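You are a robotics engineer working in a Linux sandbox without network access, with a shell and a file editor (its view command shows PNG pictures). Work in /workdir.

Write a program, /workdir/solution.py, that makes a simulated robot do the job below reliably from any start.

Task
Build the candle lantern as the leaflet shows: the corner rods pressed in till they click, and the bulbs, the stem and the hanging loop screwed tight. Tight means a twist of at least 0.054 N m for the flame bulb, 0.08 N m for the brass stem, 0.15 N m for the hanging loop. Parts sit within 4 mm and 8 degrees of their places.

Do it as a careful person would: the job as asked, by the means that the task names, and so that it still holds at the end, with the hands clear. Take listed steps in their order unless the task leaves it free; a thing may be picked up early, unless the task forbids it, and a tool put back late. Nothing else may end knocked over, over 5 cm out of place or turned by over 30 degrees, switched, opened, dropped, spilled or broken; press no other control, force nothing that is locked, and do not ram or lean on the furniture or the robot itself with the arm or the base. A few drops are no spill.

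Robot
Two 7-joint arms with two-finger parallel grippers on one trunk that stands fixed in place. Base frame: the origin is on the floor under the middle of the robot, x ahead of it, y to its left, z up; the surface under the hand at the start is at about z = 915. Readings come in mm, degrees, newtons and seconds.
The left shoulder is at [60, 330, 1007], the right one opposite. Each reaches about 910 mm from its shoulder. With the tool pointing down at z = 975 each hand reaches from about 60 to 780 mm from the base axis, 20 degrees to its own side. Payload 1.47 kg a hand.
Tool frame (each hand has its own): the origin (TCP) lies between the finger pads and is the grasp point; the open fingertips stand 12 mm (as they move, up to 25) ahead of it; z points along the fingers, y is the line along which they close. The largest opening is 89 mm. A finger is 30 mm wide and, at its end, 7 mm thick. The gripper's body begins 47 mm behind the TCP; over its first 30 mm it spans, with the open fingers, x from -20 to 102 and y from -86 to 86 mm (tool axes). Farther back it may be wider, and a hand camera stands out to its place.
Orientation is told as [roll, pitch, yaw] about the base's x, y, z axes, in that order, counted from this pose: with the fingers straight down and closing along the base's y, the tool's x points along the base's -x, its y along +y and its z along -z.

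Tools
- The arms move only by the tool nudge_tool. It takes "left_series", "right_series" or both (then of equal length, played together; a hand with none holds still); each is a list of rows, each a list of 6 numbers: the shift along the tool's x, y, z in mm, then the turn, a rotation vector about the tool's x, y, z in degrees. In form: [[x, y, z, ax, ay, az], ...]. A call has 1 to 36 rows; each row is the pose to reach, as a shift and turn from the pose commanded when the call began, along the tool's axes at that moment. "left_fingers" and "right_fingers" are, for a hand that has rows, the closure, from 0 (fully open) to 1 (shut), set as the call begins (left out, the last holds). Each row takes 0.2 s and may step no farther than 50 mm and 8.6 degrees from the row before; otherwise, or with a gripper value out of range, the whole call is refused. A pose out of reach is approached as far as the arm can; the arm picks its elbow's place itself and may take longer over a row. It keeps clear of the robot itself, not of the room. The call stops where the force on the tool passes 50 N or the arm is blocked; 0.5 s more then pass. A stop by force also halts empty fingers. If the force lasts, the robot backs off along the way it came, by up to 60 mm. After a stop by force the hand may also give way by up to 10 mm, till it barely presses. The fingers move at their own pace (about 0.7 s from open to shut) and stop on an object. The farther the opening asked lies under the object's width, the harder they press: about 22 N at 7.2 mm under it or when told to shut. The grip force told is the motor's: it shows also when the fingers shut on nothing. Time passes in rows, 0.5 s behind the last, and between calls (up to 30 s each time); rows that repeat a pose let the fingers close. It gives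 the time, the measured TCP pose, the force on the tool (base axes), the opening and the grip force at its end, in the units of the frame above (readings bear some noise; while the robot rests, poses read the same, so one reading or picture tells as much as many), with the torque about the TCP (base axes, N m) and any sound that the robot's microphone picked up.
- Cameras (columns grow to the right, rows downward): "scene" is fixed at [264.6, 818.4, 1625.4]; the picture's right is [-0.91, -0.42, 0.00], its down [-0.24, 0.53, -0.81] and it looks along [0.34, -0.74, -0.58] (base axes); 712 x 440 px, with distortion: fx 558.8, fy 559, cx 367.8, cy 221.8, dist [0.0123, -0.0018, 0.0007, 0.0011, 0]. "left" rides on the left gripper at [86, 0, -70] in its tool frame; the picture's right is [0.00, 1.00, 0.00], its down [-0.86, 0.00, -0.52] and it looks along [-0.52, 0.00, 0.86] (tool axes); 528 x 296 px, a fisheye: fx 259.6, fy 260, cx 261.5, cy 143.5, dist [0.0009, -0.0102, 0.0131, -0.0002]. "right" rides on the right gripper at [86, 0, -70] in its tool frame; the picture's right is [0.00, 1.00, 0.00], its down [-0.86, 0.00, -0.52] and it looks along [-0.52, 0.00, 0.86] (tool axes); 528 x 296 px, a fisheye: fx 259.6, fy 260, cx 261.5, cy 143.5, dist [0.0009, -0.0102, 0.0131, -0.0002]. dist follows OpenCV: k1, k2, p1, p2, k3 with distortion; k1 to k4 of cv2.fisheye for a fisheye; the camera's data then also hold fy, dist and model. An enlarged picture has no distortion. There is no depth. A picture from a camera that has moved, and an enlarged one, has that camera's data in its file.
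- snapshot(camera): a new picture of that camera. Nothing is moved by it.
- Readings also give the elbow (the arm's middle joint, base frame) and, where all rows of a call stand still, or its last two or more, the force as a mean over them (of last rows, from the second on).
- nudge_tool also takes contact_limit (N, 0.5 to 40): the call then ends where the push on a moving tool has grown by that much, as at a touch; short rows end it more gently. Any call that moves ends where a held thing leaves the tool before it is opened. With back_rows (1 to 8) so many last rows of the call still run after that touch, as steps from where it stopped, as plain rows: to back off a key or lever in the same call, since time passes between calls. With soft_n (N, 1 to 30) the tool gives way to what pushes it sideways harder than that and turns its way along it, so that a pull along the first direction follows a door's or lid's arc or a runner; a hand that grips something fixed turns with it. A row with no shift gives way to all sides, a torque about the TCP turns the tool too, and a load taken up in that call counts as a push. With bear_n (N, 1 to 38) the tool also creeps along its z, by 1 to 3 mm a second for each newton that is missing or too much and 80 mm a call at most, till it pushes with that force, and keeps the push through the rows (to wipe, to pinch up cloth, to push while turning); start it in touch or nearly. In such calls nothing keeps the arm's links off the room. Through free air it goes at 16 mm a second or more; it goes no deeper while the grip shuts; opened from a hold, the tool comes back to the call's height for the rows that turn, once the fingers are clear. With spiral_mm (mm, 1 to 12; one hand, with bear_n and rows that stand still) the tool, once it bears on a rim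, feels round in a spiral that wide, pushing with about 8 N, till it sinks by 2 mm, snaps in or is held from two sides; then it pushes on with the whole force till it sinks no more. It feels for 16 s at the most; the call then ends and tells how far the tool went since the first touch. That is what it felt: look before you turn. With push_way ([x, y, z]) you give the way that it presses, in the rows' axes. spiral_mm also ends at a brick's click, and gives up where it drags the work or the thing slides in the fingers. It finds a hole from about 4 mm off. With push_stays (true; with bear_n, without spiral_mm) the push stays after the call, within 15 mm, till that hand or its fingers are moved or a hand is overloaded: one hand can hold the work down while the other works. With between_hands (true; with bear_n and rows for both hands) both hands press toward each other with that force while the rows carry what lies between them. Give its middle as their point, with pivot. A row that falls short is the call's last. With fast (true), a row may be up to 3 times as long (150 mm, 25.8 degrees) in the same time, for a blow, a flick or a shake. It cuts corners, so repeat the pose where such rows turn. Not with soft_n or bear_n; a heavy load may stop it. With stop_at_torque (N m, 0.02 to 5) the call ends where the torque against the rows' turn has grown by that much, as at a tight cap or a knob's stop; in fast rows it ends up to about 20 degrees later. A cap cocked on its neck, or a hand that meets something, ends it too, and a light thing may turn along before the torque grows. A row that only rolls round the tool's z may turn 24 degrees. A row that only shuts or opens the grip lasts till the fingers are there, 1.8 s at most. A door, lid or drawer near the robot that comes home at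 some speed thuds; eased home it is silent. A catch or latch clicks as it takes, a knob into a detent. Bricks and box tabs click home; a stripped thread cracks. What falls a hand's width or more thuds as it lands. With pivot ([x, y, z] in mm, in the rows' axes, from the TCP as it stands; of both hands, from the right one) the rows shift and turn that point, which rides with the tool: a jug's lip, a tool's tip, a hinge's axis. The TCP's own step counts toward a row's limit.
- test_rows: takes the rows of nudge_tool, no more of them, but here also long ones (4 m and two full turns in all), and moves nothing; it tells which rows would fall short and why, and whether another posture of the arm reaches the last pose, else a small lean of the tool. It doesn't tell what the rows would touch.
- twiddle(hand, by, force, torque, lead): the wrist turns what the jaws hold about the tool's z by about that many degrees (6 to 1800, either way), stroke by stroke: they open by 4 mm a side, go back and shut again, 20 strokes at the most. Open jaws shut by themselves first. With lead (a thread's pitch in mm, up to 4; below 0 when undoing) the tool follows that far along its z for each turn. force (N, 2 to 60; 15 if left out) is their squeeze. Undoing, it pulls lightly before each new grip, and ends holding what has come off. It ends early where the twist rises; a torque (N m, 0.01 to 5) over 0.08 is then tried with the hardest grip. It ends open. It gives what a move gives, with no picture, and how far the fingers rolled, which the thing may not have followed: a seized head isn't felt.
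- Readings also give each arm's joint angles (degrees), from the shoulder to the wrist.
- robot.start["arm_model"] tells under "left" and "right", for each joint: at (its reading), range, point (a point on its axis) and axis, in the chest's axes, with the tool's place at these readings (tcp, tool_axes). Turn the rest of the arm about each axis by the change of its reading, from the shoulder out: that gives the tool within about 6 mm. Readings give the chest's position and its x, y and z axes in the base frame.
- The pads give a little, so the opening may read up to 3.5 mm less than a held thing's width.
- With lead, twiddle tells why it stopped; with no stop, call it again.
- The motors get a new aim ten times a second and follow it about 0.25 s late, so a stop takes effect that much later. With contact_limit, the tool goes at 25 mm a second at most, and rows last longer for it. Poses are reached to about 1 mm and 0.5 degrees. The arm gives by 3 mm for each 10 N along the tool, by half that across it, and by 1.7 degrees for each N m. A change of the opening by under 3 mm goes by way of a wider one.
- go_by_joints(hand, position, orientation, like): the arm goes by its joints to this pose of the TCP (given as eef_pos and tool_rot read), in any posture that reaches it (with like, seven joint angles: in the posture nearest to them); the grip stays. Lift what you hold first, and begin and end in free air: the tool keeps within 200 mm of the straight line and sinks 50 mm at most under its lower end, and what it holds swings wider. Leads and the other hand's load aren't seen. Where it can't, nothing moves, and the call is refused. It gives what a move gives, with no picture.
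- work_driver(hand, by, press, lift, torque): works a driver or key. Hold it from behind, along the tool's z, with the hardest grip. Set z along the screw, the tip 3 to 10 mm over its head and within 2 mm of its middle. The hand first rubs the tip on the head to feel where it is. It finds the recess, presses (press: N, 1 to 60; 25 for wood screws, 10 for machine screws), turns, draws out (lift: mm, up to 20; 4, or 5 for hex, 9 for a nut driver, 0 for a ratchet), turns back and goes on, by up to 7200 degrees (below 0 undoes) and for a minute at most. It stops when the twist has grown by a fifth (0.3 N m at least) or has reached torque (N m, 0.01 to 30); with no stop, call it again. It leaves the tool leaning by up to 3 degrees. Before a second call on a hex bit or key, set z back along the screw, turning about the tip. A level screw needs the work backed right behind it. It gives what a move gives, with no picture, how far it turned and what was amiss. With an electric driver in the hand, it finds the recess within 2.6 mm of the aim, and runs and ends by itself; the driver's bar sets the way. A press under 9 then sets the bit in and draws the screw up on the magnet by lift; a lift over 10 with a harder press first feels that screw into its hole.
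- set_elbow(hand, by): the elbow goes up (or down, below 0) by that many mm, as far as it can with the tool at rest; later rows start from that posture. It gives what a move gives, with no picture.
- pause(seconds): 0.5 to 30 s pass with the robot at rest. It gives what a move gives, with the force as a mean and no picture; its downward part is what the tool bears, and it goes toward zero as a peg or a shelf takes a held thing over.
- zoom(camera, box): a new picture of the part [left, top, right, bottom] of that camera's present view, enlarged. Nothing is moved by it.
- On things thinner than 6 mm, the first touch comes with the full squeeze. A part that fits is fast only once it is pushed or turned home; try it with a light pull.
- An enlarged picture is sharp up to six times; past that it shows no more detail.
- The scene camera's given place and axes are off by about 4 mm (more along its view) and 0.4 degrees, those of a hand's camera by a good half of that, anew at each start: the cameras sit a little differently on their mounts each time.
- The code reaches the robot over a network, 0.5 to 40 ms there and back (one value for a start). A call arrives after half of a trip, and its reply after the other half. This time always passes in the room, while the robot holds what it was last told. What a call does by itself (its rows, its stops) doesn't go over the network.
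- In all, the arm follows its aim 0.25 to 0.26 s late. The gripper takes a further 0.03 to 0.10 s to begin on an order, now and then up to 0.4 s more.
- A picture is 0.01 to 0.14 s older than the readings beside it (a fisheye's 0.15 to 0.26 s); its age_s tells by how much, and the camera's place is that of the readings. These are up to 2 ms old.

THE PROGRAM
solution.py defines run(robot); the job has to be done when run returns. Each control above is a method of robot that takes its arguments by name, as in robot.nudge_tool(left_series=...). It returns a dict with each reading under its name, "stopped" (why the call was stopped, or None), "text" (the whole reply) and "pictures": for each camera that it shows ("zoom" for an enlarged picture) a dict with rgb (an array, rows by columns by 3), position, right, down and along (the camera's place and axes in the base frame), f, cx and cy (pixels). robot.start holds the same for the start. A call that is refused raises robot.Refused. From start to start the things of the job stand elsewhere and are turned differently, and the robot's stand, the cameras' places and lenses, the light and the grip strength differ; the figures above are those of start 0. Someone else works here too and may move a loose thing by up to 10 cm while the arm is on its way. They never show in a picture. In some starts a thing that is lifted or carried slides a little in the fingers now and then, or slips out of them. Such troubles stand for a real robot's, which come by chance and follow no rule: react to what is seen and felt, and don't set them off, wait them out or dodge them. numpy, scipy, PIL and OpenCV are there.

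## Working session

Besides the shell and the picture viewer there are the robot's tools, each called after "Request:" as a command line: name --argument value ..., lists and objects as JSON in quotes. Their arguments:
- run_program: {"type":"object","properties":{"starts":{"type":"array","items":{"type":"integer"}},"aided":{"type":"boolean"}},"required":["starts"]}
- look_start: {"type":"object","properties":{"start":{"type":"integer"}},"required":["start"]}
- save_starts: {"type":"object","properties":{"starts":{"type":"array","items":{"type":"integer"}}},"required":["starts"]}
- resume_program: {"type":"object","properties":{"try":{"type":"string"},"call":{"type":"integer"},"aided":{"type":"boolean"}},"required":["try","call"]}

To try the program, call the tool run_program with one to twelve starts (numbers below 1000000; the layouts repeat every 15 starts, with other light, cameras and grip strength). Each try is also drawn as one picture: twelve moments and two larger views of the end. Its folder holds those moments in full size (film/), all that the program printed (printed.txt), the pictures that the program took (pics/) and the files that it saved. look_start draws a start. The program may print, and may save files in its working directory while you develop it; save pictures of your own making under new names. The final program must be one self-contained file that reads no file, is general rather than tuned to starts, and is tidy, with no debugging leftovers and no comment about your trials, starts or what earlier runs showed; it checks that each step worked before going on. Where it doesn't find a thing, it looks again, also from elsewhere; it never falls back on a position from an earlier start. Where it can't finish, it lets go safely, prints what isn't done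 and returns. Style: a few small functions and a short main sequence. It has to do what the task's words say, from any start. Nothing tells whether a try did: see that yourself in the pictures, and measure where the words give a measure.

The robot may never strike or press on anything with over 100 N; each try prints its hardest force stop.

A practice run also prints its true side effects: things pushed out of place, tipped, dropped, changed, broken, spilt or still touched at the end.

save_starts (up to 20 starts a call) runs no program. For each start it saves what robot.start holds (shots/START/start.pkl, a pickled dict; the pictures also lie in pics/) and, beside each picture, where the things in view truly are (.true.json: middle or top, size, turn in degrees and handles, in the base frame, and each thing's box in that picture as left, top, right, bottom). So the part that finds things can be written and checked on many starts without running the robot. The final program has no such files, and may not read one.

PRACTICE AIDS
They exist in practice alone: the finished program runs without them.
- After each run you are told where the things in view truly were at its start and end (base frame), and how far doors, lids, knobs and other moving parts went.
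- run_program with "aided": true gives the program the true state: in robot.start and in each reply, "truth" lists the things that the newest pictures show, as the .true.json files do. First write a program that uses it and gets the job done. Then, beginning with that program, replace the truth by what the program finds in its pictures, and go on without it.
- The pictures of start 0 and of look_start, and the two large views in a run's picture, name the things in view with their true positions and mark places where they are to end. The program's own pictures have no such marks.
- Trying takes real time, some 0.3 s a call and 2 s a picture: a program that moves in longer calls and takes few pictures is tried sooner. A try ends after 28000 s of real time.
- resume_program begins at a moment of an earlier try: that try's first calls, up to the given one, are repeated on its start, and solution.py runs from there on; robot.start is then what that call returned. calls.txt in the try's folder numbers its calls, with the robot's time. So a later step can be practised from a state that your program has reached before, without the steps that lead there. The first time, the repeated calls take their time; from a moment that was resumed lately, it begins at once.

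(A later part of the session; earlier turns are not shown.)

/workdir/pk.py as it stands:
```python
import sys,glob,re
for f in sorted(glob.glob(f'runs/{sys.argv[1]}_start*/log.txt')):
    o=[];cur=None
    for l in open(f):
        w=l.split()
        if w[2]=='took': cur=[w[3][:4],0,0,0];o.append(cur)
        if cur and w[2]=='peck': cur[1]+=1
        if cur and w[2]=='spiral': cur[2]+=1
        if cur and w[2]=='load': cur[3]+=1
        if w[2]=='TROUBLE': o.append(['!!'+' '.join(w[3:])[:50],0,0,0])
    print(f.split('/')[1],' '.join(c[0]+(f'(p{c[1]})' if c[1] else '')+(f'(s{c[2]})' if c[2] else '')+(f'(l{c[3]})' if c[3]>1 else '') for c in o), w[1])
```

```bash
cd /workdir; python3 mock.py 028_start126 | cut -c1-200; rm -rf src_031; cp -r src src_031; nohup nice -n 19 python3 mock2.py 3-90 > m2.txt 2>&1 &
sleep 1
```

```text
The lantern is built.
== 126 47 s
base 30.8 left 0 0; set down base <485.0,35.0,-5.9 y1.3 l0.0> [-0.5 0.2 0.9]; rosette 32.7 left 330 0; set down rosette <505.0,395.0,-4.0 y76.3 l0.0> [-0.5 0.2 0.9]; spacer 29.3 right 30 6; cross 28.3
```

Request:
run_program --starts '[128,129,130,131,132,133,134,135]'

```text
start 128: the program ran to its end; ended at 1302 s after 656 calls; force stops 0; side effects: none; picture: runs/031_start128/film.png
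truly, at the start (base frame, mm): lantern base middle [624.0, 222.0, 951.0], turned 85.0 degrees; brass spacer middle [403.0, 149.0, 926.0], turned 54.0 degrees; candle arm cross middle [657.0, 496.0, 945.0], turned -55.0 degrees; candle sleeve middle [330.0, -148.0, 937.0], turned -152.0 degrees; candle sleeve middle [298.0, 109.0, 937.0], turned -21.0 degrees; candle sleeve middle [767.0, -1.0, 937.0], turned -148.0 degrees; candle sleeve middle [485.0, -174.0, 937.0], turned 137.0 degrees; arched top frame middle [441.0, 512.0, 945.0], turned -26.0 degrees; brass rosette middle [350.0, 230.0, 919.0], turned -51.0 degrees; flame bulb middle [345.0, 150.0, 944.0], turned -131.0 degrees; corner rod middle [614.0, 13.0, 1004.0], turned 178.0 degrees; flame bulb middle [503.0, 13.0, 944.0], turned -130.0 degrees; corner rod middle [613.0, -37.0, 1004.0], turned 178.0 degrees; flame bulb middle [697.0, -78.0, 944.0], turned 85.0 degrees; corner rod middle [611.0, -87.0, 1004.0], turned 178.0 degrees; flame bulb middle [504.0, -71.0, 944.0], turned -66.0 degrees
truly, at the end (base frame, mm): lantern base middle [540.0, 155.0, 951.0], turned 40.0 degrees; brass spacer middle [541.0, 154.0, 935.0], turned 78.0 degrees; candle arm cross middle [541.0, 155.0, 976.0], turned -139.0 degrees; candle sleeve middle [511.0, 189.0, 983.0], turned -115.0 degrees; candle sleeve middle [570.0, 120.0, 983.0], turned 2.0 degrees; candle sleeve middle [576.0, 184.0, 983.0], turned -128.0 degrees; candle sleeve middle [506.0, 125.0, 983.0], turned 142.0 degrees; arched top frame middle [541.0, 155.0, 1111.0], turned -140.0 degrees; brass rosette middle [540.0, 155.0, 1145.0], turned -72.0 degrees; flame bulb middle [571.0, 120.0, 1024.0], turned 56.0 degrees; corner rod middle [548.0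, 248.0, 1012.0], turned -145.0 degrees; flame bulb middle [511.0, 190.0, 1024.0], turned 79.0 degrees; corner rod middle [633.0, 147.0, 1012.0], turned -172.0 degrees; flame bulb middle [576.0, 185.0, 1024.0], turned -141.0 degrees; corner rod middle [447.0, 163.0, 1012.0], turned 177.0 degrees; flame bulb middle [506.0, 125.0, 1024.0], turned 156.0 degrees
The lantern is built.

start 129: the program ran to its end; ended at 1260 s after 593 calls; force stops 0; side effects: none; picture: runs/031_start129/film.png
truly, at the start (base frame, mm): lantern base middle [579.0, -24.0, 951.0], turned -102.0 degrees; brass spacer middle [662.0, 141.0, 926.0], turned -27.0 degrees; candle arm cross middle [666.0, 260.0, 945.0], turned -75.0 degrees; candle sleeve middle [350.0, -245.0, 937.0], turned 68.0 degrees; candle sleeve middle [551.0, -327.0, 937.0], turned -145.0 degrees; candle sleeve middle [430.0, -110.0, 937.0], turned -114.0 degrees; candle sleeve middle [342.0, -400.0, 937.0], turned 151.0 degrees; arched top frame middle [451.0, 268.0, 945.0], turned -151.0 degrees; brass rosette middle [358.0, -84.0, 919.0], turned -165.0 degrees; flame bulb middle [742.0, 39.0, 944.0], turned 72.0 degrees; corner rod middle [688.0, -165.0, 1004.0], turned 169.0 degrees; flame bulb middle [495.0, -362.0, 944.0], turned 28.0 degrees; corner rod middle [678.0, -214.0, 1004.0], turned 169.0 degrees; flame bulb middle [497.0, 122.0, 944.0], turned 25.0 degrees; corner rod middle [669.0, -264.0, 1004.0], turned 169.0 degrees; flame bulb middle [562.0, -238.0, 944.0], turned -63.0 degrees
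truly, at the end (base frame, mm): lantern base middle [485.0, -31.0, 951.0], turned 142.0 degrees; brass spacer middle [485.0, -31.0, 935.0], turned -108.0 degrees; candle arm cross middle [485.0, -31.0, 976.0], turned -128.0 degrees; candle sleeve middle [456.0, -66.0, 983.0], turned 83.0 degrees; candle sleeve middle [449.0, -2.0, 983.0], turned -138.0 degrees; candle sleeve middle [521.0, -59.0, 983.0], turned -131.0 degrees; candle sleeve middle [513.0, 5.0, 983.0], turned -165.0 degrees; arched top frame middle [485.0, -30.0, 1111.0], turned 142.0 degrees; brass rosette middle [485.0, -31.0, 1145.0], turned -164.0 degrees; flame bulb middle [521.0, -59.0, 1024.0], turned 166.0 degrees; corner rod middle [474.0, 62.0, 1012.0], turned -158.0 degrees; flame bulb middle [448.0, -2.0, 1024.0], turned -111.0 degrees; corner rod middle [578.0, -19.0, 1012.0], turned 171.0 degrees; flame bulb middle [513.0, 6.0, 1024.0], turned -166.0 degrees; corner rod middle [496.0, -123.0, 1012.0], turned 146.0 degrees; flame bulb middle [457.0, -67.0, 1024.0], turned 115.0 degrees
Trying again: the base is not where it was.
The lantern is built.

start 130: the program ran to its end; ended at 1345 s after 693 calls; force stops 0; side effects: none; picture: runs/031_start130/film.png
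truly, at the start (base frame, mm): lantern base middle [625.0, 37.0, 951.0], turned -73.0 degrees; brass spacer middle [533.0, 184.0, 926.0], turned 138.0 degrees; candle arm cross middle [712.0, 309.0, 945.0], turned 5.0 degrees; candle sleeve middle [790.0, -2.0, 937.0], turned -108.0 degrees; candle sleeve middle [540.0, -129.0, 937.0], turned -50.0 degrees; candle sleeve middle [493.0, -363.0, 937.0], turned -31.0 degrees; candle sleeve middle [454.0, -44.0, 937.0], turned -156.0 degrees; arched top frame middle [530.0, 344.0, 945.0], turned -159.0 degrees; brass rosette middle [768.0, 63.0, 919.0], turned -142.0 degrees; flame bulb middle [473.0, 53.0, 944.0], turned 64.0 degrees; corner rod middle [622.0, -157.0, 1004.0], turned -176.0 degrees; flame bulb middle [809.0, -131.0, 944.0], turned 58.0 degrees; corner rod middle [625.0, -207.0, 1004.0], turned -176.0 degrees; flame bulb middle [550.0, -288.0, 944.0], turned 155.0 degrees; corner rod middle [628.0, -257.0, 1004.0], turned -176.0 degrees; flame bulb middle [382.0, 43.0, 944.0], turned 8.0 degrees
truly, at the end (base frame, mm): lantern base middle [389.0, 150.0, 951.0], turned -1.0 degrees; brass spacer middle [390.0, 151.0, 935.0], turned 67.0 degrees; candle arm cross middle [390.0, 150.0, 976.0], turned -1.0 degrees; candle sleeve middle [391.0, 196.0, 983.0], turned -121.0 degrees; candle sleeve middle [436.0, 149.0, 983.0], turned -34.0 degrees; candle sleeve middle [389.0, 105.0, 983.0], turned 23.0 degrees; candle sleeve middle [344.0, 152.0, 983.0], turned -134.0 degrees; arched top frame middle [389.0, 151.0, 1111.0], turned 179.0 degrees; brass rosette middle [389.0, 151.0, 1145.0], turned -128.0 degrees; flame bulb middle [436.0, 149.0, 1024.0], turned -85.0 degrees; corner rod middle [454.0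, 83.0, 1012.0], turned -136.0 degrees; flame bulb middle [391.0, 196.0, 1024.0], turned -75.0 degrees; corner rod middle [322.0, 86.0, 1012.0], turned 176.0 degrees; flame bulb middle [389.0, 104.0, 1024.0], turned -95.0 degrees; corner rod middle [325.0, 218.0, 1012.0], turned 179.0 degrees; flame bulb middle [344.0, 151.0, 1024.0], turned -114.0 degrees
The lantern is built.

start 131: the program ran to its end; ended at 1306 s after 646 calls; force stops 0; side effects: none; picture: runs/031_start131/film.png
truly, at the start (base frame, mm): lantern base middle [455.0, 135.0, 951.0], turned 80.0 degrees; brass spacer middle [671.0, 159.0, 926.0], turned -173.0 degrees; candle arm cross middle [661.0, 357.0, 945.0], turned -2.0 degrees; candle sleeve middle [347.0, 4.0, 937.0], turned 71.0 degrees; candle sleeve middle [499.0, 6.0, 937.0], turned 12.0 degrees; candle sleeve middle [578.0, 102.0, 937.0], turned 97.0 degrees; candle sleeve middle [475.0, -255.0, 937.0], turned 162.0 degrees; arched top frame middle [471.0, 399.0, 945.0], turned 165.0 degrees; brass rosette middle [743.0, 128.0, 919.0], turned -133.0 degrees; flame bulb middle [326.0, -89.0, 944.0], turned -9.0 degrees; corner rod middle [658.0, -14.0, 1004.0], turned 162.0 degrees; flame bulb middle [682.0, 212.0, 944.0], turned 170.0 degrees; corner rod middle [642.0, -62.0, 1004.0], turned 162.0 degrees; flame bulb middle [332.0, -205.0, 944.0], turned 58.0 degrees; corner rod middle [627.0, -109.0, 1004.0], turned 162.0 degrees; flame bulb middle [514.0, -91.0, 944.0], turned 177.0 degrees
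truly, at the end (base frame, mm): lantern base middle [455.0, 135.0, 951.0], turned 80.0 degrees; brass spacer middle [456.0, 135.0, 935.0], turned -111.0 degrees; candle arm cross middle [455.0, 135.0, 976.0], turned -10.0 degrees; candle sleeve middle [500.0, 127.0, 983.0], turned 95.0 degrees; candle sleeve middle [447.0, 90.0, 983.0], turned 29.0 degrees; candle sleeve middle [411.0, 143.0, 983.0], turned 101.0 degrees; candle sleeve middle [463.0, 180.0, 983.0], turned -165.0 degrees; arched top frame middle [456.0, 135.0, 1111.0], turned 170.0 degrees; brass rosette middle [455.0, 135.0, 1145.0], turned -170.0 degrees; flame bulb middle [447.0, 90.0, 1024.0], turned -175.0 degrees; corner rod middle [532.0, 188.0, 1012.0], turned -177.0 degrees; flame bulb middle [501.0, 127.0, 1024.0], turned -26.0 degrees; corner rod middle [401.0, 211.0, 1012.0], turned 159.0 degrees; flame bulb middle [464.0, 180.0, 1024.0], turned -85.0 degrees; corner rod middle [509.0, 58.0, 1012.0], turned 136.0 degrees; flame bulb middle [410.0, 143.0, 1024.0], turned 21.0 degrees
Trying again: the spacer slipped out of the fingers.
The lantern is built.

start 132: the program ran to its end; ended at 2258 s after 1097 calls; force stops 0; side effects: none; picture: runs/031_start132/film.png
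truly, at the start (base frame, mm): lantern base middle [514.0, 94.0, 951.0], turned -102.0 degrees; brass spacer middle [603.0, 231.0, 926.0], turned -118.0 degrees; candle arm cross middle [659.0, 378.0, 945.0], turned 70.0 degrees; candle sleeve middle [355.0, -264.0, 937.0], turned 145.0 degrees; candle sleeve middle [344.0, 143.0, 937.0], turned 84.0 degrees; candle sleeve middle [732.0, 88.0, 937.0], turned 10.0 degrees; candle sleeve middle [518.0, -258.0, 937.0], turned 84.0 degrees; arched top frame middle [405.0, 339.0, 945.0], turned -163.0 degrees; brass rosette middle [539.0, 229.0, 919.0], turned 166.0 degrees; flame bulb middle [513.0, -323.0, 944.0], turned -161.0 degrees; corner rod middle [626.0, -44.0, 1004.0], turned 179.0 degrees; flame bulb middle [333.0, -36.0, 944.0], turned 141.0 degrees; corner rod middle [625.0, -94.0, 1004.0], turned 179.0 degrees; flame bulb middle [521.0, -181.0, 944.0], turned 66.0 degrees; corner rod middle [623.0, -144.0, 1004.0], turned 179.0 degrees; flame bulb middle [512.0, -127.0, 944.0], turned 67.0 degrees
truly, at the end (base frame, mm): lantern base middle [514.0, 94.0, 951.0], turned -102.0 degrees; brass spacer middle [515.0, 93.0, 935.0], turned 156.0 degrees; candle arm cross middle [514.0, 95.0, 976.0], turned 78.0 degrees; candle sleeve middle [505.0, 50.0, 983.0], turned 163.0 degrees; candle sleeve middle [469.0, 104.0, 983.0], turned 74.0 degrees; candle sleeve middle [524.0, 140.0, 983.0], turned 11.0 degrees; candle sleeve middle [559.0, 85.0, 983.0], turned 139.0 degrees; arched top frame middle [514.0, 94.0, 1111.0], turned 168.0 degrees; brass rosette middle [514.0, 95.0, 1145.0], turned 111.0 degrees; flame bulb middle [469.0, 104.0, 1024.0], turned 65.0 degrees; corner rod middle [593.0, 145.0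, 1012.0], turned -164.0 degrees; flame bulb middle [504.0, 50.0, 1024.0], turned -49.0 degrees; corner rod middle [464.0, 172.0, 1012.0], turned -177.0 degrees; flame bulb middle [524.0, 140.0, 1024.0], turned -116.0 degrees; corner rod middle [565.0, 16.0, 1012.0], turned 153.0 degrees; flame bulb middle [559.0, 85.0, 1024.0], turned -75.0 degrees
Trying again: the rosette is not where it was.
Trying again: the loop slipped out of the fingers.
Trying again: no hand can take the loop to its place.
Trying again: no hand can take the loop to its place.
Trying again: no loop was found.
Trying again: no hand can take the loop to its place.
Trying again: no hand can take the loop to its place.
Trying again: no loop was found.
Gave up: no hand can take the loop to its place. Not done: loop.

start 133: the program ran to its end; ended at 1336 s after 692 calls; force stops 0; side effects: none; picture: runs/031_start133/film.png
truly, at the start (base frame, mm): lantern base middle [521.0, 26.0, 951.0], turned -91.0 degrees; brass spacer middle [360.0, 22.0, 926.0], turned -153.0 degrees; candle arm cross middle [617.0, 262.0, 945.0], turned -131.0 degrees; candle sleeve middle [515.0, -142.0, 937.0], turned -89.0 degrees; candle sleeve middle [451.0, -352.0, 937.0], turned 160.0 degrees; candle sleeve middle [749.0, -125.0, 937.0], turned -35.0 degrees; candle sleeve middle [521.0, -360.0, 937.0], turned 125.0 degrees; arched top frame middle [421.0, 209.0, 945.0], turned 84.0 degrees; brass rosette middle [667.0, 9.0, 919.0], turned -40.0 degrees; flame bulb middle [546.0, -184.0, 944.0], turned 109.0 degrees; corner rod middle [635.0, -108.0, 1004.0], turned 180.0 degrees; flame bulb middle [335.0, -219.0, 944.0], turned 49.0 degrees; corner rod middle [635.0, -158.0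, 1004.0], turned 180.0 degrees; flame bulb middle [502.0, -260.0, 944.0], turned 171.0 degrees; corner rod middle [635.0, -208.0, 1004.0], turned 180.0 degrees; flame bulb middle [799.0, -123.0, 944.0], turned -173.0 degrees
truly, at the end (base frame, mm): lantern base middle [484.0, 34.0, 951.0], turned -91.0 degrees; brass spacer middle [484.0, 34.0, 935.0], turned 156.0 degrees; candle arm cross middle [484.0, 35.0, 976.0], turned -91.0 degrees; candle sleeve middle [483.0, -11.0, 983.0], turned -136.0 degrees; candle sleeve middle [484.0, 81.0, 983.0], turned -117.0 degrees; candle sleeve middle [529.0, 33.0, 983.0], turned -17.0 degrees; candle sleeve middle [438.0, 35.0, 983.0], turned 180.0 degrees; arched top frame middle [484.0, 35.0, 1111.0], turned 89.0 degrees; brass rosette middle [484.0, 34.0, 1145.0], turned -12.0 degrees; flame bulb middle [530.0, 34.0, 1024.0], turned -93.0 degrees; corner rod middle [551.0, 99.0, 1012.0], turned -176.0 degrees; flame bulb middle [485.0, 81.0, 1024.0], turned -101.0 degrees; corner rod middle [416.0, -30.0, 1012.0], turned 163.0 degrees; flame bulb middle [438.0, 36.0, 1024.0], turned 19.0 degrees; corner rod middle [548.0, -33.0, 1012.0], turned 151.0 degrees; flame bulb middle [483.0, -11.0, 1024.0], turned 38.0 degrees
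Trying again: the rosette is not where it was.
The lantern is built.

start 134: the program ran to its end; ended at 1253 s after 636 calls; force stops 0; side effects: none; picture: runs/031_start134/film.png
truly, at the start (base frame, mm): lantern base middle [550.0, 71.0, 951.0], turned -92.0 degrees; brass spacer middle [711.0, 120.0, 926.0], turned 63.0 degrees; candle arm cross middle [676.0, 231.0, 945.0], turned 83.0 degrees; candle sleeve middle [385.0, 17.0, 937.0], turned 176.0 degrees; candle sleeve middle [671.0, 54.0, 937.0], turned -48.0 degrees; candle sleeve middle [424.0, -72.0, 937.0], turned 62.0 degrees; candle sleeve middle [543.0, -252.0, 937.0], turned -174.0 degrees; arched top frame middle [416.0, 332.0, 945.0], turned -148.0 degrees; brass rosette middle [325.0, -145.0, 919.0], turned -152.0 degrees; flame bulb middle [572.0, -138.0, 944.0], turned -71.0 degrees; corner rod middle [645.0, -119.0, 1004.0], turned 179.0 degrees; flame bulb middle [726.0, -148.0, 944.0], turned -40.0 degrees; corner rod middle [644.0, -169.0, 1004.0], turned 179.0 degrees; flame bulb middle [521.0, -193.0, 944.0], turned -31.0 degrees; corner rod middle [643.0, -219.0, 1004.0], turned 179.0 degrees; flame bulb middle [433.0, 142.0, 944.0], turned 17.0 degrees
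truly, at the end (base frame, mm): lantern base middle [486.0, 34.0, 951.0], turned -92.0 degrees; brass spacer middle [487.0, 34.0, 935.0], turned 75.0 degrees; candle arm cross middle [486.0, 34.0, 976.0], turned 86.0 degrees; candle sleeve middle [440.0, 36.0, 983.0], turned 147.0 degrees; candle sleeve middle [484.0, -12.0, 983.0], turned -53.0 degrees; candle sleeve middle [532.0, 31.0, 983.0], turned 100.0 degrees; candle sleeve middle [489.0, 80.0, 983.0], turned 174.0 degrees; arched top frame middle [485.0, 34.0, 1111.0], turned 178.0 degrees; brass rosette middle [485.0, 34.0, 1145.0], turned -128.0 degrees; flame bulb middle [483.0, -12.0, 1024.0], turned -5.0 degrees; corner rod middle [554.0, 98.0, 1012.0], turned -139.0 degrees; flame bulb middle [489.0, 80.0, 1024.0], turned 134.0 degrees; corner rod middle [422.0, 102.0, 1012.0], turned 166.0 degrees; flame bulb middle [440.0, 37.0, 1024.0], turned 163.0 degrees; corner rod middle [549.0, -34.0, 1012.0], turned 150.0 degrees; flame bulb middle [532.0, 31.0, 1024.0], turned 166.0 degrees
The lantern is built.

start 135: the program ran to its end; ended at 1313 s after 635 calls; force stops 0; side effects: none; picture: runs/031_start135/film.png
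truly, at the start (base frame, mm): lantern base middle [600.0, 50.0, 951.0], turned -171.0 degrees; brass spacer middle [586.0, 246.0, 926.0], turned 155.0 degrees; candle arm cross middle [676.0, 362.0, 945.0], turned 73.0 degrees; candle sleeve middle [344.0, 124.0, 937.0], turned -101.0 degrees; candle sleeve middle [754.0, -149.0, 937.0], turned 163.0 degrees; candle sleeve middle [324.0, -123.0, 937.0], turned 28.0 degrees; candle sleeve middle [534.0, -293.0, 937.0], turned -87.0 degrees; arched top frame middle [440.0, 296.0, 945.0], turned -89.0 degrees; brass rosette middle [385.0, 61.0, 919.0], turned 153.0 degrees; flame bulb middle [389.0, 67.0, 934.0], turned 35.0 degrees; corner rod middle [597.0, -130.0, 1004.0], turned -174.0 degrees; flame bulb middle [491.0, -214.0, 944.0], turned -177.0 degrees; corner rod middle [601.0, -180.0, 1004.0], turned -174.0 degrees; flame bulb middle [413.0, -68.0, 944.0], turned -41.0 degrees; corner rod middle [606.0, -230.0, 1004.0], turned -174.0 degrees; flame bulb middle [469.0, 49.0, 944.0], turned -50.0 degrees
truly, at the end (base frame, mm): lantern base middle [535.0, 125.0, 951.0], turned -144.0 degrees; brass spacer middle [536.0, 126.0, 935.0], turned 174.0 degrees; candle arm cross middle [535.0, 125.0, 976.0], turned 36.0 degrees; candle sleeve middle [509.0, 163.0, 983.0], turned -82.0 degrees; candle sleeve middle [573.0, 152.0, 983.0], turned -175.0 degrees; candle sleeve middle [562.0, 88.0, 983.0], turned 59.0 degrees; candle sleeve middle [497.0, 99.0, 983.0], turned 78.0 degrees; arched top frame middle [535.0, 126.0, 1111.0], turned -144.0 degrees; brass rosette middle [534.0, 126.0, 1145.0], turned -154.0 degrees; flame bulb middle [498.0, 99.0, 1024.0], turned 180.0 degrees; corner rod middle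 [520.0, 33.0, 1012.0], turned 158.0 degrees; flame bulb middle [508.0, 163.0, 1024.0], turned 19.0 degrees; corner rod middle [443.0, 140.0, 1012.0], turned 172.0 degrees; flame bulb middle [562.0, 88.0, 1024.0], turned 166.0 degrees; corner rod middle [627.0, 111.0, 1012.0], turned -71.0 degrees; flame bulb middle [572.0, 152.0, 1024.0], turned -53.0 degrees
The lantern is built.
```

```bash
cd /workdir; python3 pk.py 031; grep -n "loop\|TROUBLE\|left the tool" runs/031_start132/log.txt | cut -c1-220 | head -60; echo; cat m2.txt | cut -c1-420; pgrep -fa mock2
```

```text
031_start128 base loop spac cros slee slee slee slee bulb bulb bulb bulb rod rod rod rod stem top rose loop 1297s
031_start129 !!the base is not where it was base rose spac cros slee slee slee slee bulb bulb bulb bulb rod rod rod rod stem top rose loop 1254s
031_start130 base rose spac cros slee slee slee slee bulb bulb bulb bulb rod rod rod rod stem(p6)(l2) top rose loop 1342s
031_start131 rose loop spac !!the spacer slipped out of the fingers spac cros slee slee slee slee bulb bulb bulb bulb rod rod rod rod stem top rose loop 1300s
031_start132 !!the rosette is not where it was spac cros slee slee slee slee bulb bulb bulb bulb rod rod rod rod stem top rose loop !!the loop slipped out of the fingers !!no hand can take the loop to its place !!no hand can take the loop to its place !!no loop was found !!no hand can take the loop to its place !!no hand can take the loop to its place !!no loop was found !!no hand can take the loop to its place 2246s
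031_start133 base loop spac cros slee slee slee slee bulb bulb bulb bulb !!the rosette is not where it was rod rod rod rod stem top rose loop 1330s
031_start134 base spac cros slee slee slee slee bulb bulb bulb bulb rod rod rod rod stem(p1) top rose loop 1248s
031_start135 base spac cros slee slee slee slee bulb bulb bulb bulb rod rod rod rod stem top rose loop 1308s
9:59 90s small [[spacer 1.72 603 231 0] [rosette 1.62 539 230 0] [sleeve 1.53 355 -264 0] [bulb 1.53 521 -180 0] [bulb 1.5 513 -323 0] [bulb 1.48 512 -127 0] [bulb 1.47 333 -35 0] [sleeve 1.43 344 143 0] [sleeve 1.42 518
13:61 124s TROUBLE the rosette is not where it was
17:72 147s room loop 29.2 212.4
129:341 761s room loop 29.2 212.3
196:503 1078s room loop 30 213.2
197:503 1078s plan loop 30 left 0 0 <331.4,202.1,0.0 y33.7 l0.0>
198:505 1081s locate loop <332.0,202.1,0.0 y32.3 l0.0> 0.92 [0.6 0.01]
200:510 1087s took loop left 0 o 6.4 g 27.2 [-0.94 0.38 47]
201:511 1089s TROUBLE the loop slipped out of the fingers
202:517 1096s inspect loop <332.0,202.1,0.0 y32.3 l0.0> 45.9 <341.9,227.0,6.5 y24.1 l21.3> 0.29
204:527 1122s inspect loop <360.8,242.9,0.0 y35.2 l0.0> 20 <361.1,247.2,-2.1 y24.3 l30.3> 0.4
205:533 1133s inspect loop <340.7,232.1,0.0 y-41.4 l0.0> 20 <361.3,250.0,-10.3 y-23.0 l14.1> 0.38
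207:579 1222s inspect loop <444.5,115.0,0.0 y77.4 l0.0> 31.4 <448.6,117.4,-5.0 y72.1 l34.9> 0.7
208:580 1225s room loop -1 67.2
209:580 1225s plan loop -1 None 0 0 None
210:580 1225s TROUBLE no hand can take the loop to its place
212:598 1264s inspect loop <506.8,18.7,0.0 y-8.2 l0.0> 31.4 <480.2,39.3,-12.1 y5.7 l44.8> 0.32
213:604 1276s inspect loop <524.3,15.1,0.0 y-19.5 l0.0> 31.4 <540.2,16.7,7.0 y-9.4 l29.0> 0.35
214:608 1287s inspect loop <338.8,231.0,0.0 y29.2 l0.0> 20 <361.5,247.3,-2.9 y23.4 l33.8> 0.38
215:612 1296s inspect loop <577.6,155.8,0.0 y76.2 l0.0> 31.4 <589.8,134.7,-17.2 y69.0 l17.9> 0.32
217:658 1388s inspect loop <505.9,175.4,0.0 y-13.4 l0.0> 31.4 <501.6,169.5,25.5 y-19.1 l28.5> 0.59
218:658 1388s room loop -1 84.2
219:658 1388s plan loop -1 None 0 0 None
220:658 1388s TROUBLE no hand can take the loop to its place
222:675 1427s inspect loop <591.6,103.6,0.0 y76.5 l0.0> 31.4 <584.3,91.7,-3.5 y79.1 l6.7> 0.35
223:681 1438s inspect loop <478.6,160.7,0.0 y-9.5 l0.0> 31.4 <483.5,171.6,-5.5 y-9.1 l27.5> 0.43
224:687 1452s inspect loop <578.9,46.0,0.0 y81.4 l0.0> 31.4 <583.1,74.4,5.5 y75.6 l27.7> 0.47
226:733 1542s inspect loop <453.2,148.7,0.0 y79.1 l0.0> 31.4 <455.2,154.3,10.8 y77.9 l27.2> 0.37
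227:739 1554s inspect loop <360.0,242.0,0.0 y-39.5 l0.0> 20 <354.5,250.2,-13.7 y-33.8 l17.2> 0.34
228:743 1563s inspect loop <340.4,230.0,0.0 y51.0 l0.0> 20 <360.4,252.1,-9.0 y43.9 l31.0> 0.35
229:788 1625s small [[loop 0.83 437 81 0] [loop 0.79 362 243 0] [loop 0.79 431 63 0] [loop 0.74 340 230 0]]
230:797 1660s inspect loop <437.2,80.9,0.0 y75.7 l0.0> 31.4 <443.1,97.7,-1.3 y69.8 l39.4> 0.53
231:803 1672s inspect loop <362.4,243.2,0.0 y-34.7 l0.0> 20 <356.2,248.5,-12.6 y-27.9 l20.3> 0.34
232:809 1683s inspect loop <431.4,63.1,0.0 y83.7 l0.0> 31.4 <437.2,52.6,-1.7 y86.1 l5.5> 0.54
233:813 1693s inspect loop <340.2,230.2,0.0 y44.2 l0.0> 20 <362.8,247.9,-0.3 y28.7 l43.7> 0.32
234:813 1693s TROUBLE no loop was found
235:859 1756s small [[loop 0.92 502 176 0] [loop 0.87 515 172 0] [loop 0.71 577 29 0]]
236:868 1791s inspect loop <502.3,176.0,0.0 y-13.3 l0.0> 31.4 <508.0,171.2,18.1 y-14.5 l24.4> 0.53
237:876 1804s inspect loop <514.7,171.8,0.0 y-15.9 l0.0> 31.4 <491.1,175.7,20.2 y-17.3 l48.1> 0.37
238:884 1818s inspect loop <577.4,28.8,0.0 y-97.2 l0.0> 31.4 <567.4,55.0,-19.1 y-103.0 l19.8> 0.55
239:884 1818s room loop -1 73.7
240:884 1818s plan loop -1 None 0 0 None
241:884 1818s TROUBLE no hand can take the loop to its place
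243:899 1854s inspect loop <586.2,43.9,0.0 y77.6 l0.0> 31.4 <577.5,72.9,-5.8 y73.4 l25.3> 0.37
244:905 1866s inspect loop <473.5,24.4,0.0 y-14.1 l0.0> 31.4 <481.5,41.2,1.6 y-22.9 l35.6> 0.56
245:905 1866s room loop -1 75.8
246:905 1866s plan loop -1 None 0 0 None
247:905 1866s TROUBLE no hand can take the loop to its place
249:920 1902s inspect loop <518.9,17.5,0.0 y-15.1 l0.0> 31.4 <537.8,24.1,-8.1 y-7.3 l34.2> 0.36
250:926 1914s inspect loop <495.4,12.5,0.0 y-8.6 l0.0> 31.4 <479.4,41.7,-9.1 y-2.3 l49.8> 0.3
251:932 1926s inspect loop <445.1,28.4,0.0 y-18.1 l0.0> 31.4 <451.9,43.0,-2.7 y-1.8 l35.5> 0.46
253:980 2019s inspect loop <454.1,149.5,0.0 y81.8 l0.0> 31.4 <458.1,152.6,20.9 y65.4 l35.9> 0.49
254:986 2031s inspect loop <527.8,167.8,0.0 y-12.2 l0.0> 31.4 <509.9,168.1,-7.6 y-7.4 l18.6> 0.4
255:992 2043s inspect loop <577.4,37.5,0.0 y68.9 l0.0> 31.4 <573.3,51.9,0.3 y82.3 l25.4> 0.42
256:996 2053s inspect loop <362.9,239.9,0.0 y-15.6 l0.0> 20 <361.6,243.9,-13.6 y-8.0 l2.8> 0.32
257:1035 2110s small [[loop 0.96 445 115 0] [loop 0.78 362 243 0] [loop 0.73 340 230 0]]
258:1042 2139s inspect loop <445.3,115.3,0.0 y78.8 l0.0> 31.4 <451.2,121.4,7.4 y72.0 l35.9> 0.54
259:1046 2150s inspect loop <362.4,242.7,0.0 y-43.1 l0.0> 20 <359.9,242.1,-11.0 y-31.2 l0.7> 0.36
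260:1050 2158s inspect loop <340.4,230.4,0.0 y43.3 l0.0> 20 <362.3,247.5,1.6 y34.0 l43.6> 0.37
261:1050 2158s TROUBLE no loop was found

== 3 37s 'The lantern is built.' moves ['loop'] low [] []
== 4 42s 'The lantern is built.' moves ['base', 'rosette'] low [] []
== 5 47s 'The lantern is built.' moves ['base', 'rosette'] low [] []
== 6 37s 'The lantern is built.' moves ['base', 'rosette', 'loop'] low [] []
== 7 47s 'The lantern is built.' moves ['base', 'loop'] low [] []
== 8 214s 'The lantern is built.' moves ['base'] low [] []
== 9 135s 'The lantern is built.' moves ['base'] low [] []
== 10 40s 'The lantern is built.' moves [] low [] []
== 11 54s 'The lantern is built.' moves [] low [] []
== 12 54s 'The lantern is built.' moves ['rosette'] low [] []
== 13 74s 'The lantern is built.' moves ['base', 'loop', 'bulb'] low ['bulb 14.5 right 180 -90 <756.3,-226.2,14.8 y12.4 l96.0>'] []
== 14 66s 'Trying again: no hand can take the bulb to its place.\nSTOP' moves ['base', 'loop'] low ['bulb -1 None 0 0 None'] ['TROUBLE no hand can take the bulb to its place']
== 15 56s 'The lantern is built.' moves ['loop'] low [] []
== 16 66s 'The lantern is built.' moves ['base', 'bulb'] low ['bulb 17.4 right 180 -75 <799.0,-200.4,14.8 y27.2 l96.0>', 'bulb 18.8 left -165 -50 <523.2,-240.6,14.8 y5.9 l96.0>'] []
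== 17 55s 'Trying again: no hand can take the bulb to its place.\nSTOP' moves ['loop'] low ['bulb -1 None 0 0 None'] ['TROUBLE no hand can take the bulb to its place']
== 18 34s 'The lantern is built.' moves ['rosette', 'loop'] low [] []
== 19 37s 'The lantern is built.' moves [] low [] []
== 20 42s 'The lantern is built.' moves ['base', 'rosette', 'loop'] low [] []
== 21 52s 'The lantern is built.' moves ['base', 'rosette'] low [] []
== 22 47s 'The lantern is built.' moves ['base'] low [] []
== 23 51s 'The lantern is built.' moves ['base', 'loop'] low [] []
== 24 67s 'The lantern is built.' moves ['rosette'] low [] []
== 25 70s 'The lantern is built.' moves ['rosette', 'loop', 'bulb'] low ['bulb 19.6 right 180 -60 <513.0,-293.7,14.8 y-81.1 l96.0>'] []
== 26 43s 'The lantern is built.' moves ['base'] low [] []
== 27 39s 'The lantern is built.' moves ['base', 'loop'] low [] []
== 28 47s 'Trying again: no hand can take the bulb to its place.\nSTOP' moves ['base', 'loop'] low ['bulb -1 None 0 0 None'] ['TROUBLE no hand can take the bulb to its place']
== 29 66s 'The lantern is built.' moves ['rosette', 'bulb'] low ['bulb 10.9 right 360 90 <665.7,-239.9,14.8 y-143.2 l96.0>', 'bulb 19.3 left 180 -50 <542.3,-248.0,14.8 y-53.2 l96.0>'] []
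== 30 66s 'The lantern is built.' moves ['base', 'rosette'] low [] ['REACH -6 right <530.0,-25.0,285.6 y87.6 l180.0> follow<slide<descend<come_over', 'REACH -6 right <530.0,-25.0,285.6 y87.6 l180.0> follow<grip<wind<tighten', 'REACH -6 right <530.0,-25.0,285.6 y-47.0 l180.0> follow<roll<wind<tighten', 'REACH -6 right <530.0,-25.0,285.6 y-47.0 l180.0> follow<grip<wind<tighten']
== 31 51s 'The lantern is built.' moves ['loop'] low [] []
== 32 57s 'The lantern is built.' moves ['rosette', 'bulb'] low [] []
== 33 58s 'The lantern is built.' moves ['base', 'loop'] low [] []
== 34 77s 'Trying again: no hand can take the loop to its place.\nSTOP' moves ['base', 'rosette'] low ['loop -1 None 0 0 None'] ['TROUBLE no hand can take the loop to its place']
== 35 42s 'The lantern is built.' moves ['base', 'rosette'] low [] []
== 36 57s 'Trying again: no hand can take the bulb to its place.\nSTOP' moves ['base'] low ['bulb -1 None 0 0 None'] ['TROUBLE no hand can take the bulb to its place']
== 37 48s 'The lantern is built.' moves ['base', 'loop'] low [] []
== 38 58s 'The lantern is built.' moves [] low [] []
== 39 50s 'The lantern is built.' moves [] low [] []
== 40 56s 'The lantern is built.' moves ['base', 'rosette', 'loop', 'loop'] low [] []
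== 41 54s 'The lantern is built.' moves ['base'] low [] []
== 42 60s 'The lantern is built.' moves ['base', 'loop'] low ['sleeve 19.6 right 300 20 <795.3,-189.0,0.0 y68.2 l0.0>'] []
== 43 76s 'The lantern is built.' moves ['base', 'rosette'] low [] []
== 44 60s 'The lantern is built.' moves ['base', 'loop'] low [] []
== 45 55s 'The lantern is built.' moves ['rosette', 'loop'] low ['sleeve 13.6 left 75 45 <697.6,-71.9,0.0 y-171.8 l0.0>'] []
== 46 56s 'The lantern is built.' moves ['rosette'] low [] []
== 47 94s 'Trying again: no hand can take the bulb to its place.\nSTOP' moves ['base'] low ['bulb -1 None 0 0 None'] ['TROUBLE no hand can take the bulb to its place']
== 48 97s 'The lantern is built.' moves ['base', 'rosette', 'bulb'] low ['bulb 13.5 right 180 -90 <330.5,0.9,14.8 y-170.7 l96.0>'] []
== 49 72s 'The lantern is built.' moves ['base', 'loop', 'bulb'] low [] []
== 50 77s 'The lantern is built.' moves ['base', 'rosette', 'loop', 'bulb'] low ['bulb 10.8 right 180 -90 <424.0,-47.1,14.8 y-98.4 l96.0>', 'bulb 14.6 right -180 -75 <543.5,-214.2,14.8 y-8.4 l96.0>'] []
== 51 60s 'The lantern is built.' moves ['base', 'rosette'] low [] []
== 52 67s 'Trying again: no hand can take the bulb to its place.\nSTOP' moves [] low ['bulb -1 None 0 0 None', 'bulb 12.9 right 15 45 <720.1,-44.4,0.0 y73.9 l0.0>'] ['TROUBLE no hand can take the bulb to its place']
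== 53 55s 'The lantern is built.' moves ['rosette'] low [] []
== 54 86s 'The lantern is built.' moves ['rosette'] low ['bulb 12.4 right 180 -40 <567.2,-314.0,14.8 y94.9 l96.0>'] []
== 55 82s 'The lantern is built.' moves ['base'] low ['bulb 18.5 right 180 -40 <574.7,-85.4,14.8 y10.9 l96.0>'] []
== 56 102s 'The lantern is built.' moves ['base', 'loop'] low [] []
== 57 45s 'The lantern is built.' moves ['loop'] low [] []
== 58 88s 'The lantern is built.' moves ['base', 'rosette', 'loop'] low [] ['REACH -21 left <545.0,10.0,285.6 y-75.8 l180.0> follow<slide<descend<come_over', 'REACH -20 left <545.0,10.0,284.0 y-75.8 l180.0> follow<slide<settle<come_over', 'REACH -20 left <545.0,10.0,284.0 y-75.8 l180.0> follow<grip<wind<tighten', 'REACH -20 left <545.0,10.0,284.0 y-113.4 l180.0> follow<roll<wind<tighten']
== 59 56s 'The lantern is built.' moves ['rosette'] low ['sleeve 15.4 left 165 45 <700.3,-61.9,0.0 y106.2 l0.0>'] []
== 60 60s 'The lantern is built.' moves ['base', 'rosette', 'loop'] low [] []
== 61 52s 'The lantern is built.' moves ['base'] low [] []
== 62 85s 'The lantern is built.' moves ['base', 'rosette', 'loop', 'bulb', 'loop'] low ['bulb 19.4 left 180 -60 <340.4,-61.9,14.8 y-141.8 l96.0>'] []
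== 63 65s 'The lantern is built.' moves ['base', 'loop'] low [] []
== 64 50s 'The lantern is built.' moves ['base', 'rosette'] low [] []
== 65 73s 'Trying again: no hand can take the bulb to its place.\nSTOP' moves ['base', 'rosette'] low ['bulb -1 None 0 0 None'] ['TROUBLE no hand can take the bulb to its place']
== 66 41s 'The lantern is built.' moves [] low [] []
== 67 38s 'The lantern is built.' moves [] low [] []
== 68 60s 'The lantern is built.' moves ['rosette', 'bulb'] low ['bulb 17.7 right 180 -50 <430.1,-62.9,14.8 y121.0 l96.0>', 'bulb 19.1 right 180 -50 <529.7,-155.2,14.8 y31.0 l96.0>'] []
== 69 53s 'The lantern is built.' moves ['base', 'loop'] low [] []
== 70 63s 'The lantern is built.' moves ['base', 'loop', 'loop'] low ['bulb 19.8 left 180 -40 <475.6,-92.0,14.8 y-124.3 l96.0>'] []
== 71 71s 'Trying again: no hand can take the bulb to its place.\nSTOP' moves ['rosette'] low ['bulb -1 None 0 0 None'] ['TROUBLE no hand can take the bulb to its place']
== 72 49s 'The lantern is built.' moves ['base', 'loop'] low [] []
== 73 57s 'The lantern is built.' moves ['loop'] low [] []
== 74 52s 'The lantern is built.' moves ['base', 'rosette'] low [] []
== 75 74s 'The lantern is built.' moves ['base', 'bulb', 'loop'] low ['bulb 16.4 left 180 -50 <574.8,-217.0,14.8 y-88.0 l96.0>', 'bulb 19.2 left -180 -50 <556.1,-269.6,14.8 y-43.0 l96.0>'] []
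== 76 49s 'The lantern is built.' moves ['base', 'rosette', 'loop'] low [] []
== 77 61s 'The lantern is built.' moves ['base', 'loop'] low ['bulb 19.3 left 135 28 <684.2,37.8,0.0 y155.4 l0.0>'] []
== 78 53s 'The lantern is built.' moves ['base', 'rosette'] low [] []
== 79 63s 'The lantern is built.' moves ['base', 'loop', 'bulb'] low ['bulb 14.9 right 180 -90 <744.4,-293.2,14.8 y25.6 l96.0>'] []
```

View /workdir/runs/031_start132/film.png

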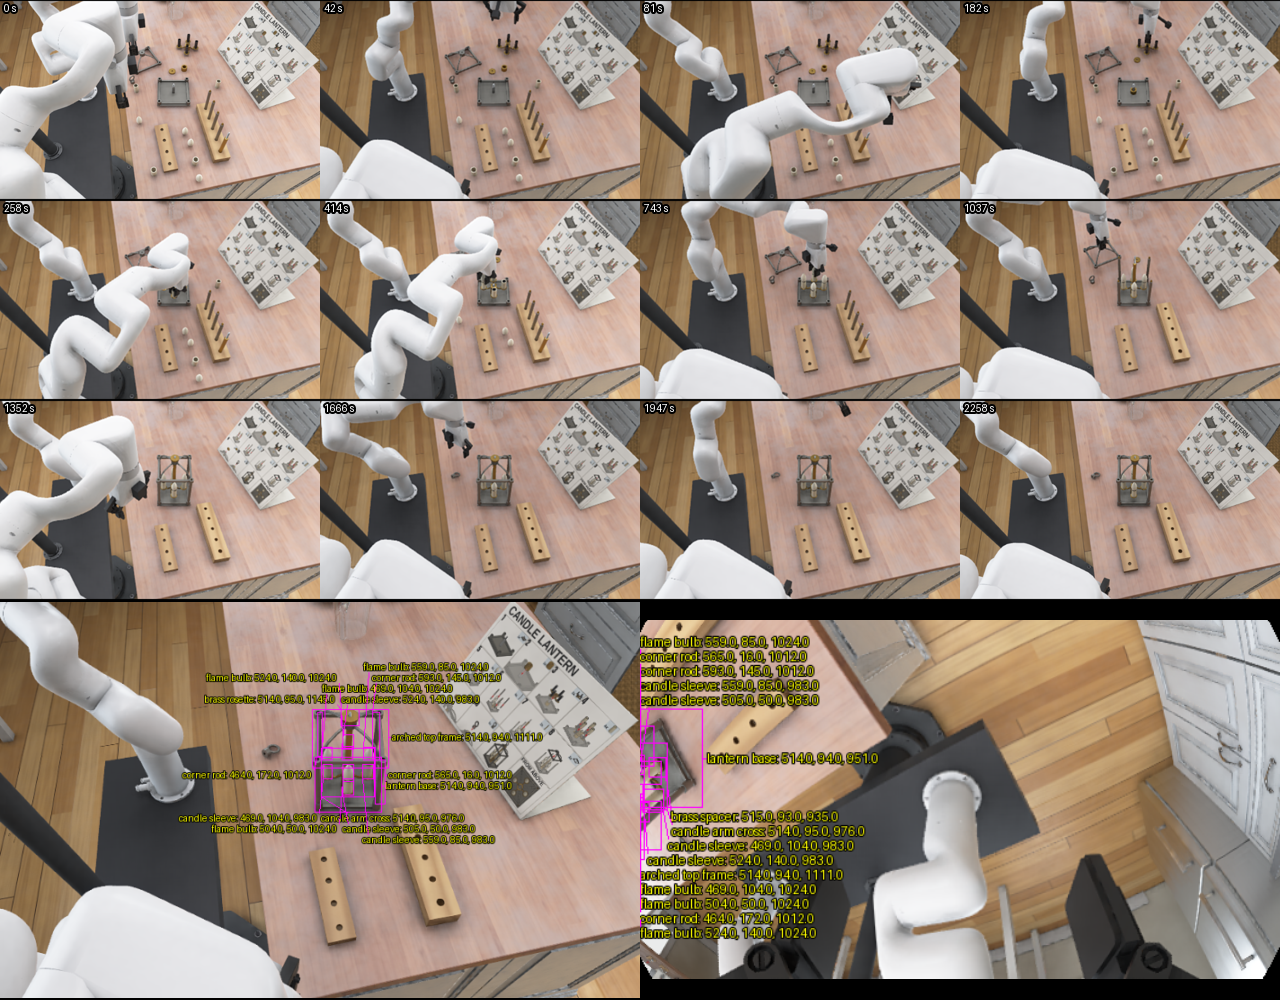

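```bash
cd /workdir; ls; wc -l src/*.py; cat m2.txt | tail -20; ps aux | grep python | head
```

```text
__pycache__
bt.py
build.py
bulbs.pkl
bulbs.py
cA.npy
cB.npy
calA.npy
calB.npy
dbg.py
dev.py
exp
fin.py
fin2.py
fin3.py
fk.py
fp.py
fs.py
gs.py
js.py
lay.py
layouts.pkl
loads.py
loads2.py
local.py
local2.py
lt.py
lv.py
lv2.py
m1.txt
m2.py
m2.txt
m3.py
meas.py
ml.pkl
ml.py
mock.py
mock2.py
mont.py
off.py
p66.py
pb.py
pics
pk.py
runs
shots
sol_mock.py
solution.py
src
src_020
src_024
src_026
src_028
src_029
src_030
src_031
src_old
start0
sv.py
t.py
tb.py
truth.py
tune.py
v
x1.py
xb.py
xl.py
zst.py
   63 src/a_head.py
  159 src/b_shapes.py
  226 src/c_vision.py
  191 src/d_room.py
  177 src/e_hand.py
  201 src/f_find.py
  290 src/h_pick.py
  383 src/i_steps.py
 1690 total
== 61 52s 'The lantern is built.' moves ['base'] low [] []
== 62 85s 'The lantern is built.' moves ['base', 'rosette', 'loop', 'bulb', 'loop'] low ['bulb 19.4 left 180 -60 <340.4,-61.9,14.8 y-141.8 l96.0>'] []
== 63 65s 'The lantern is built.' moves ['base', 'loop'] low [] []
== 64 50s 'The lantern is built.' moves ['base', 'rosette'] low [] []
== 65 73s 'Trying again: no hand can take the bulb to its place.\nSTOP' moves ['base', 'rosette'] low ['bulb -1 None 0 0 None'] ['TROUBLE no hand can take the bulb to its place']
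== 66 41s 'The lantern is built.' moves [] low [] []
== 67 38s 'The lantern is built.' moves [] low [] []
== 68 60s 'The lantern is built.' moves ['rosette', 'bulb'] low ['bulb 17.7 right 180 -50 <430.1,-62.9,14.8 y121.0 l96.0>', 'bulb 19.1 right 180 -50 <529.7,-155.2,14.8 y31.0 l96.0>'] []
== 69 53s 'The lantern is built.' moves ['base', 'loop'] low [] []
== 70 63s 'The lantern is built.' moves ['base', 'loop', 'loop'] low ['bulb 19.8 left 180 -40 <475.6,-92.0,14.8 y-124.3 l96.0>'] []
== 71 71s 'Trying again: no hand can take the bulb to its place.\nSTOP' moves ['rosette'] low ['bulb -1 None 0 0 None'] ['TROUBLE no hand can take the bulb to its place']
== 72 49s 'The lantern is built.' moves ['base', 'loop'] low [] []
== 73 57s 'The lantern is built.' moves ['loop'] low [] []
== 74 52s 'The lantern is built.' moves ['base', 'rosette'] low [] []
== 75 74s 'The lantern is built.' moves ['base', 'bulb', 'loop'] low ['bulb 16.4 left 180 -50 <574.8,-217.0,14.8 y-88.0 l96.0>', 'bulb 19.2 left -180 -50 <556.1,-269.6,14.8 y-43.0 l96.0>'] []
== 76 49s 'The lantern is built.' moves ['base', 'rosette', 'loop'] low [] []
== 77 61s 'The lantern is built.' moves ['base', 'loop'] low ['bulb 19.3 left 135 28 <684.2,37.8,0.0 y155.4 l0.0>'] []
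== 78 53s 'The lantern is built.' moves ['base', 'rosette'] low [] []
== 79 63s 'The lantern is built.' moves ['base', 'loop', 'bulb'] low ['bulb 14.9 right 180 -90 <744.4,-293.2,14.8 y25.6 l96.0>'] []
== 80 58s 'The lantern is built.' moves [] low [] []
agent     4530  0.0  0.0   4320  2688 ?        S    19:37   0:00 grep python
```

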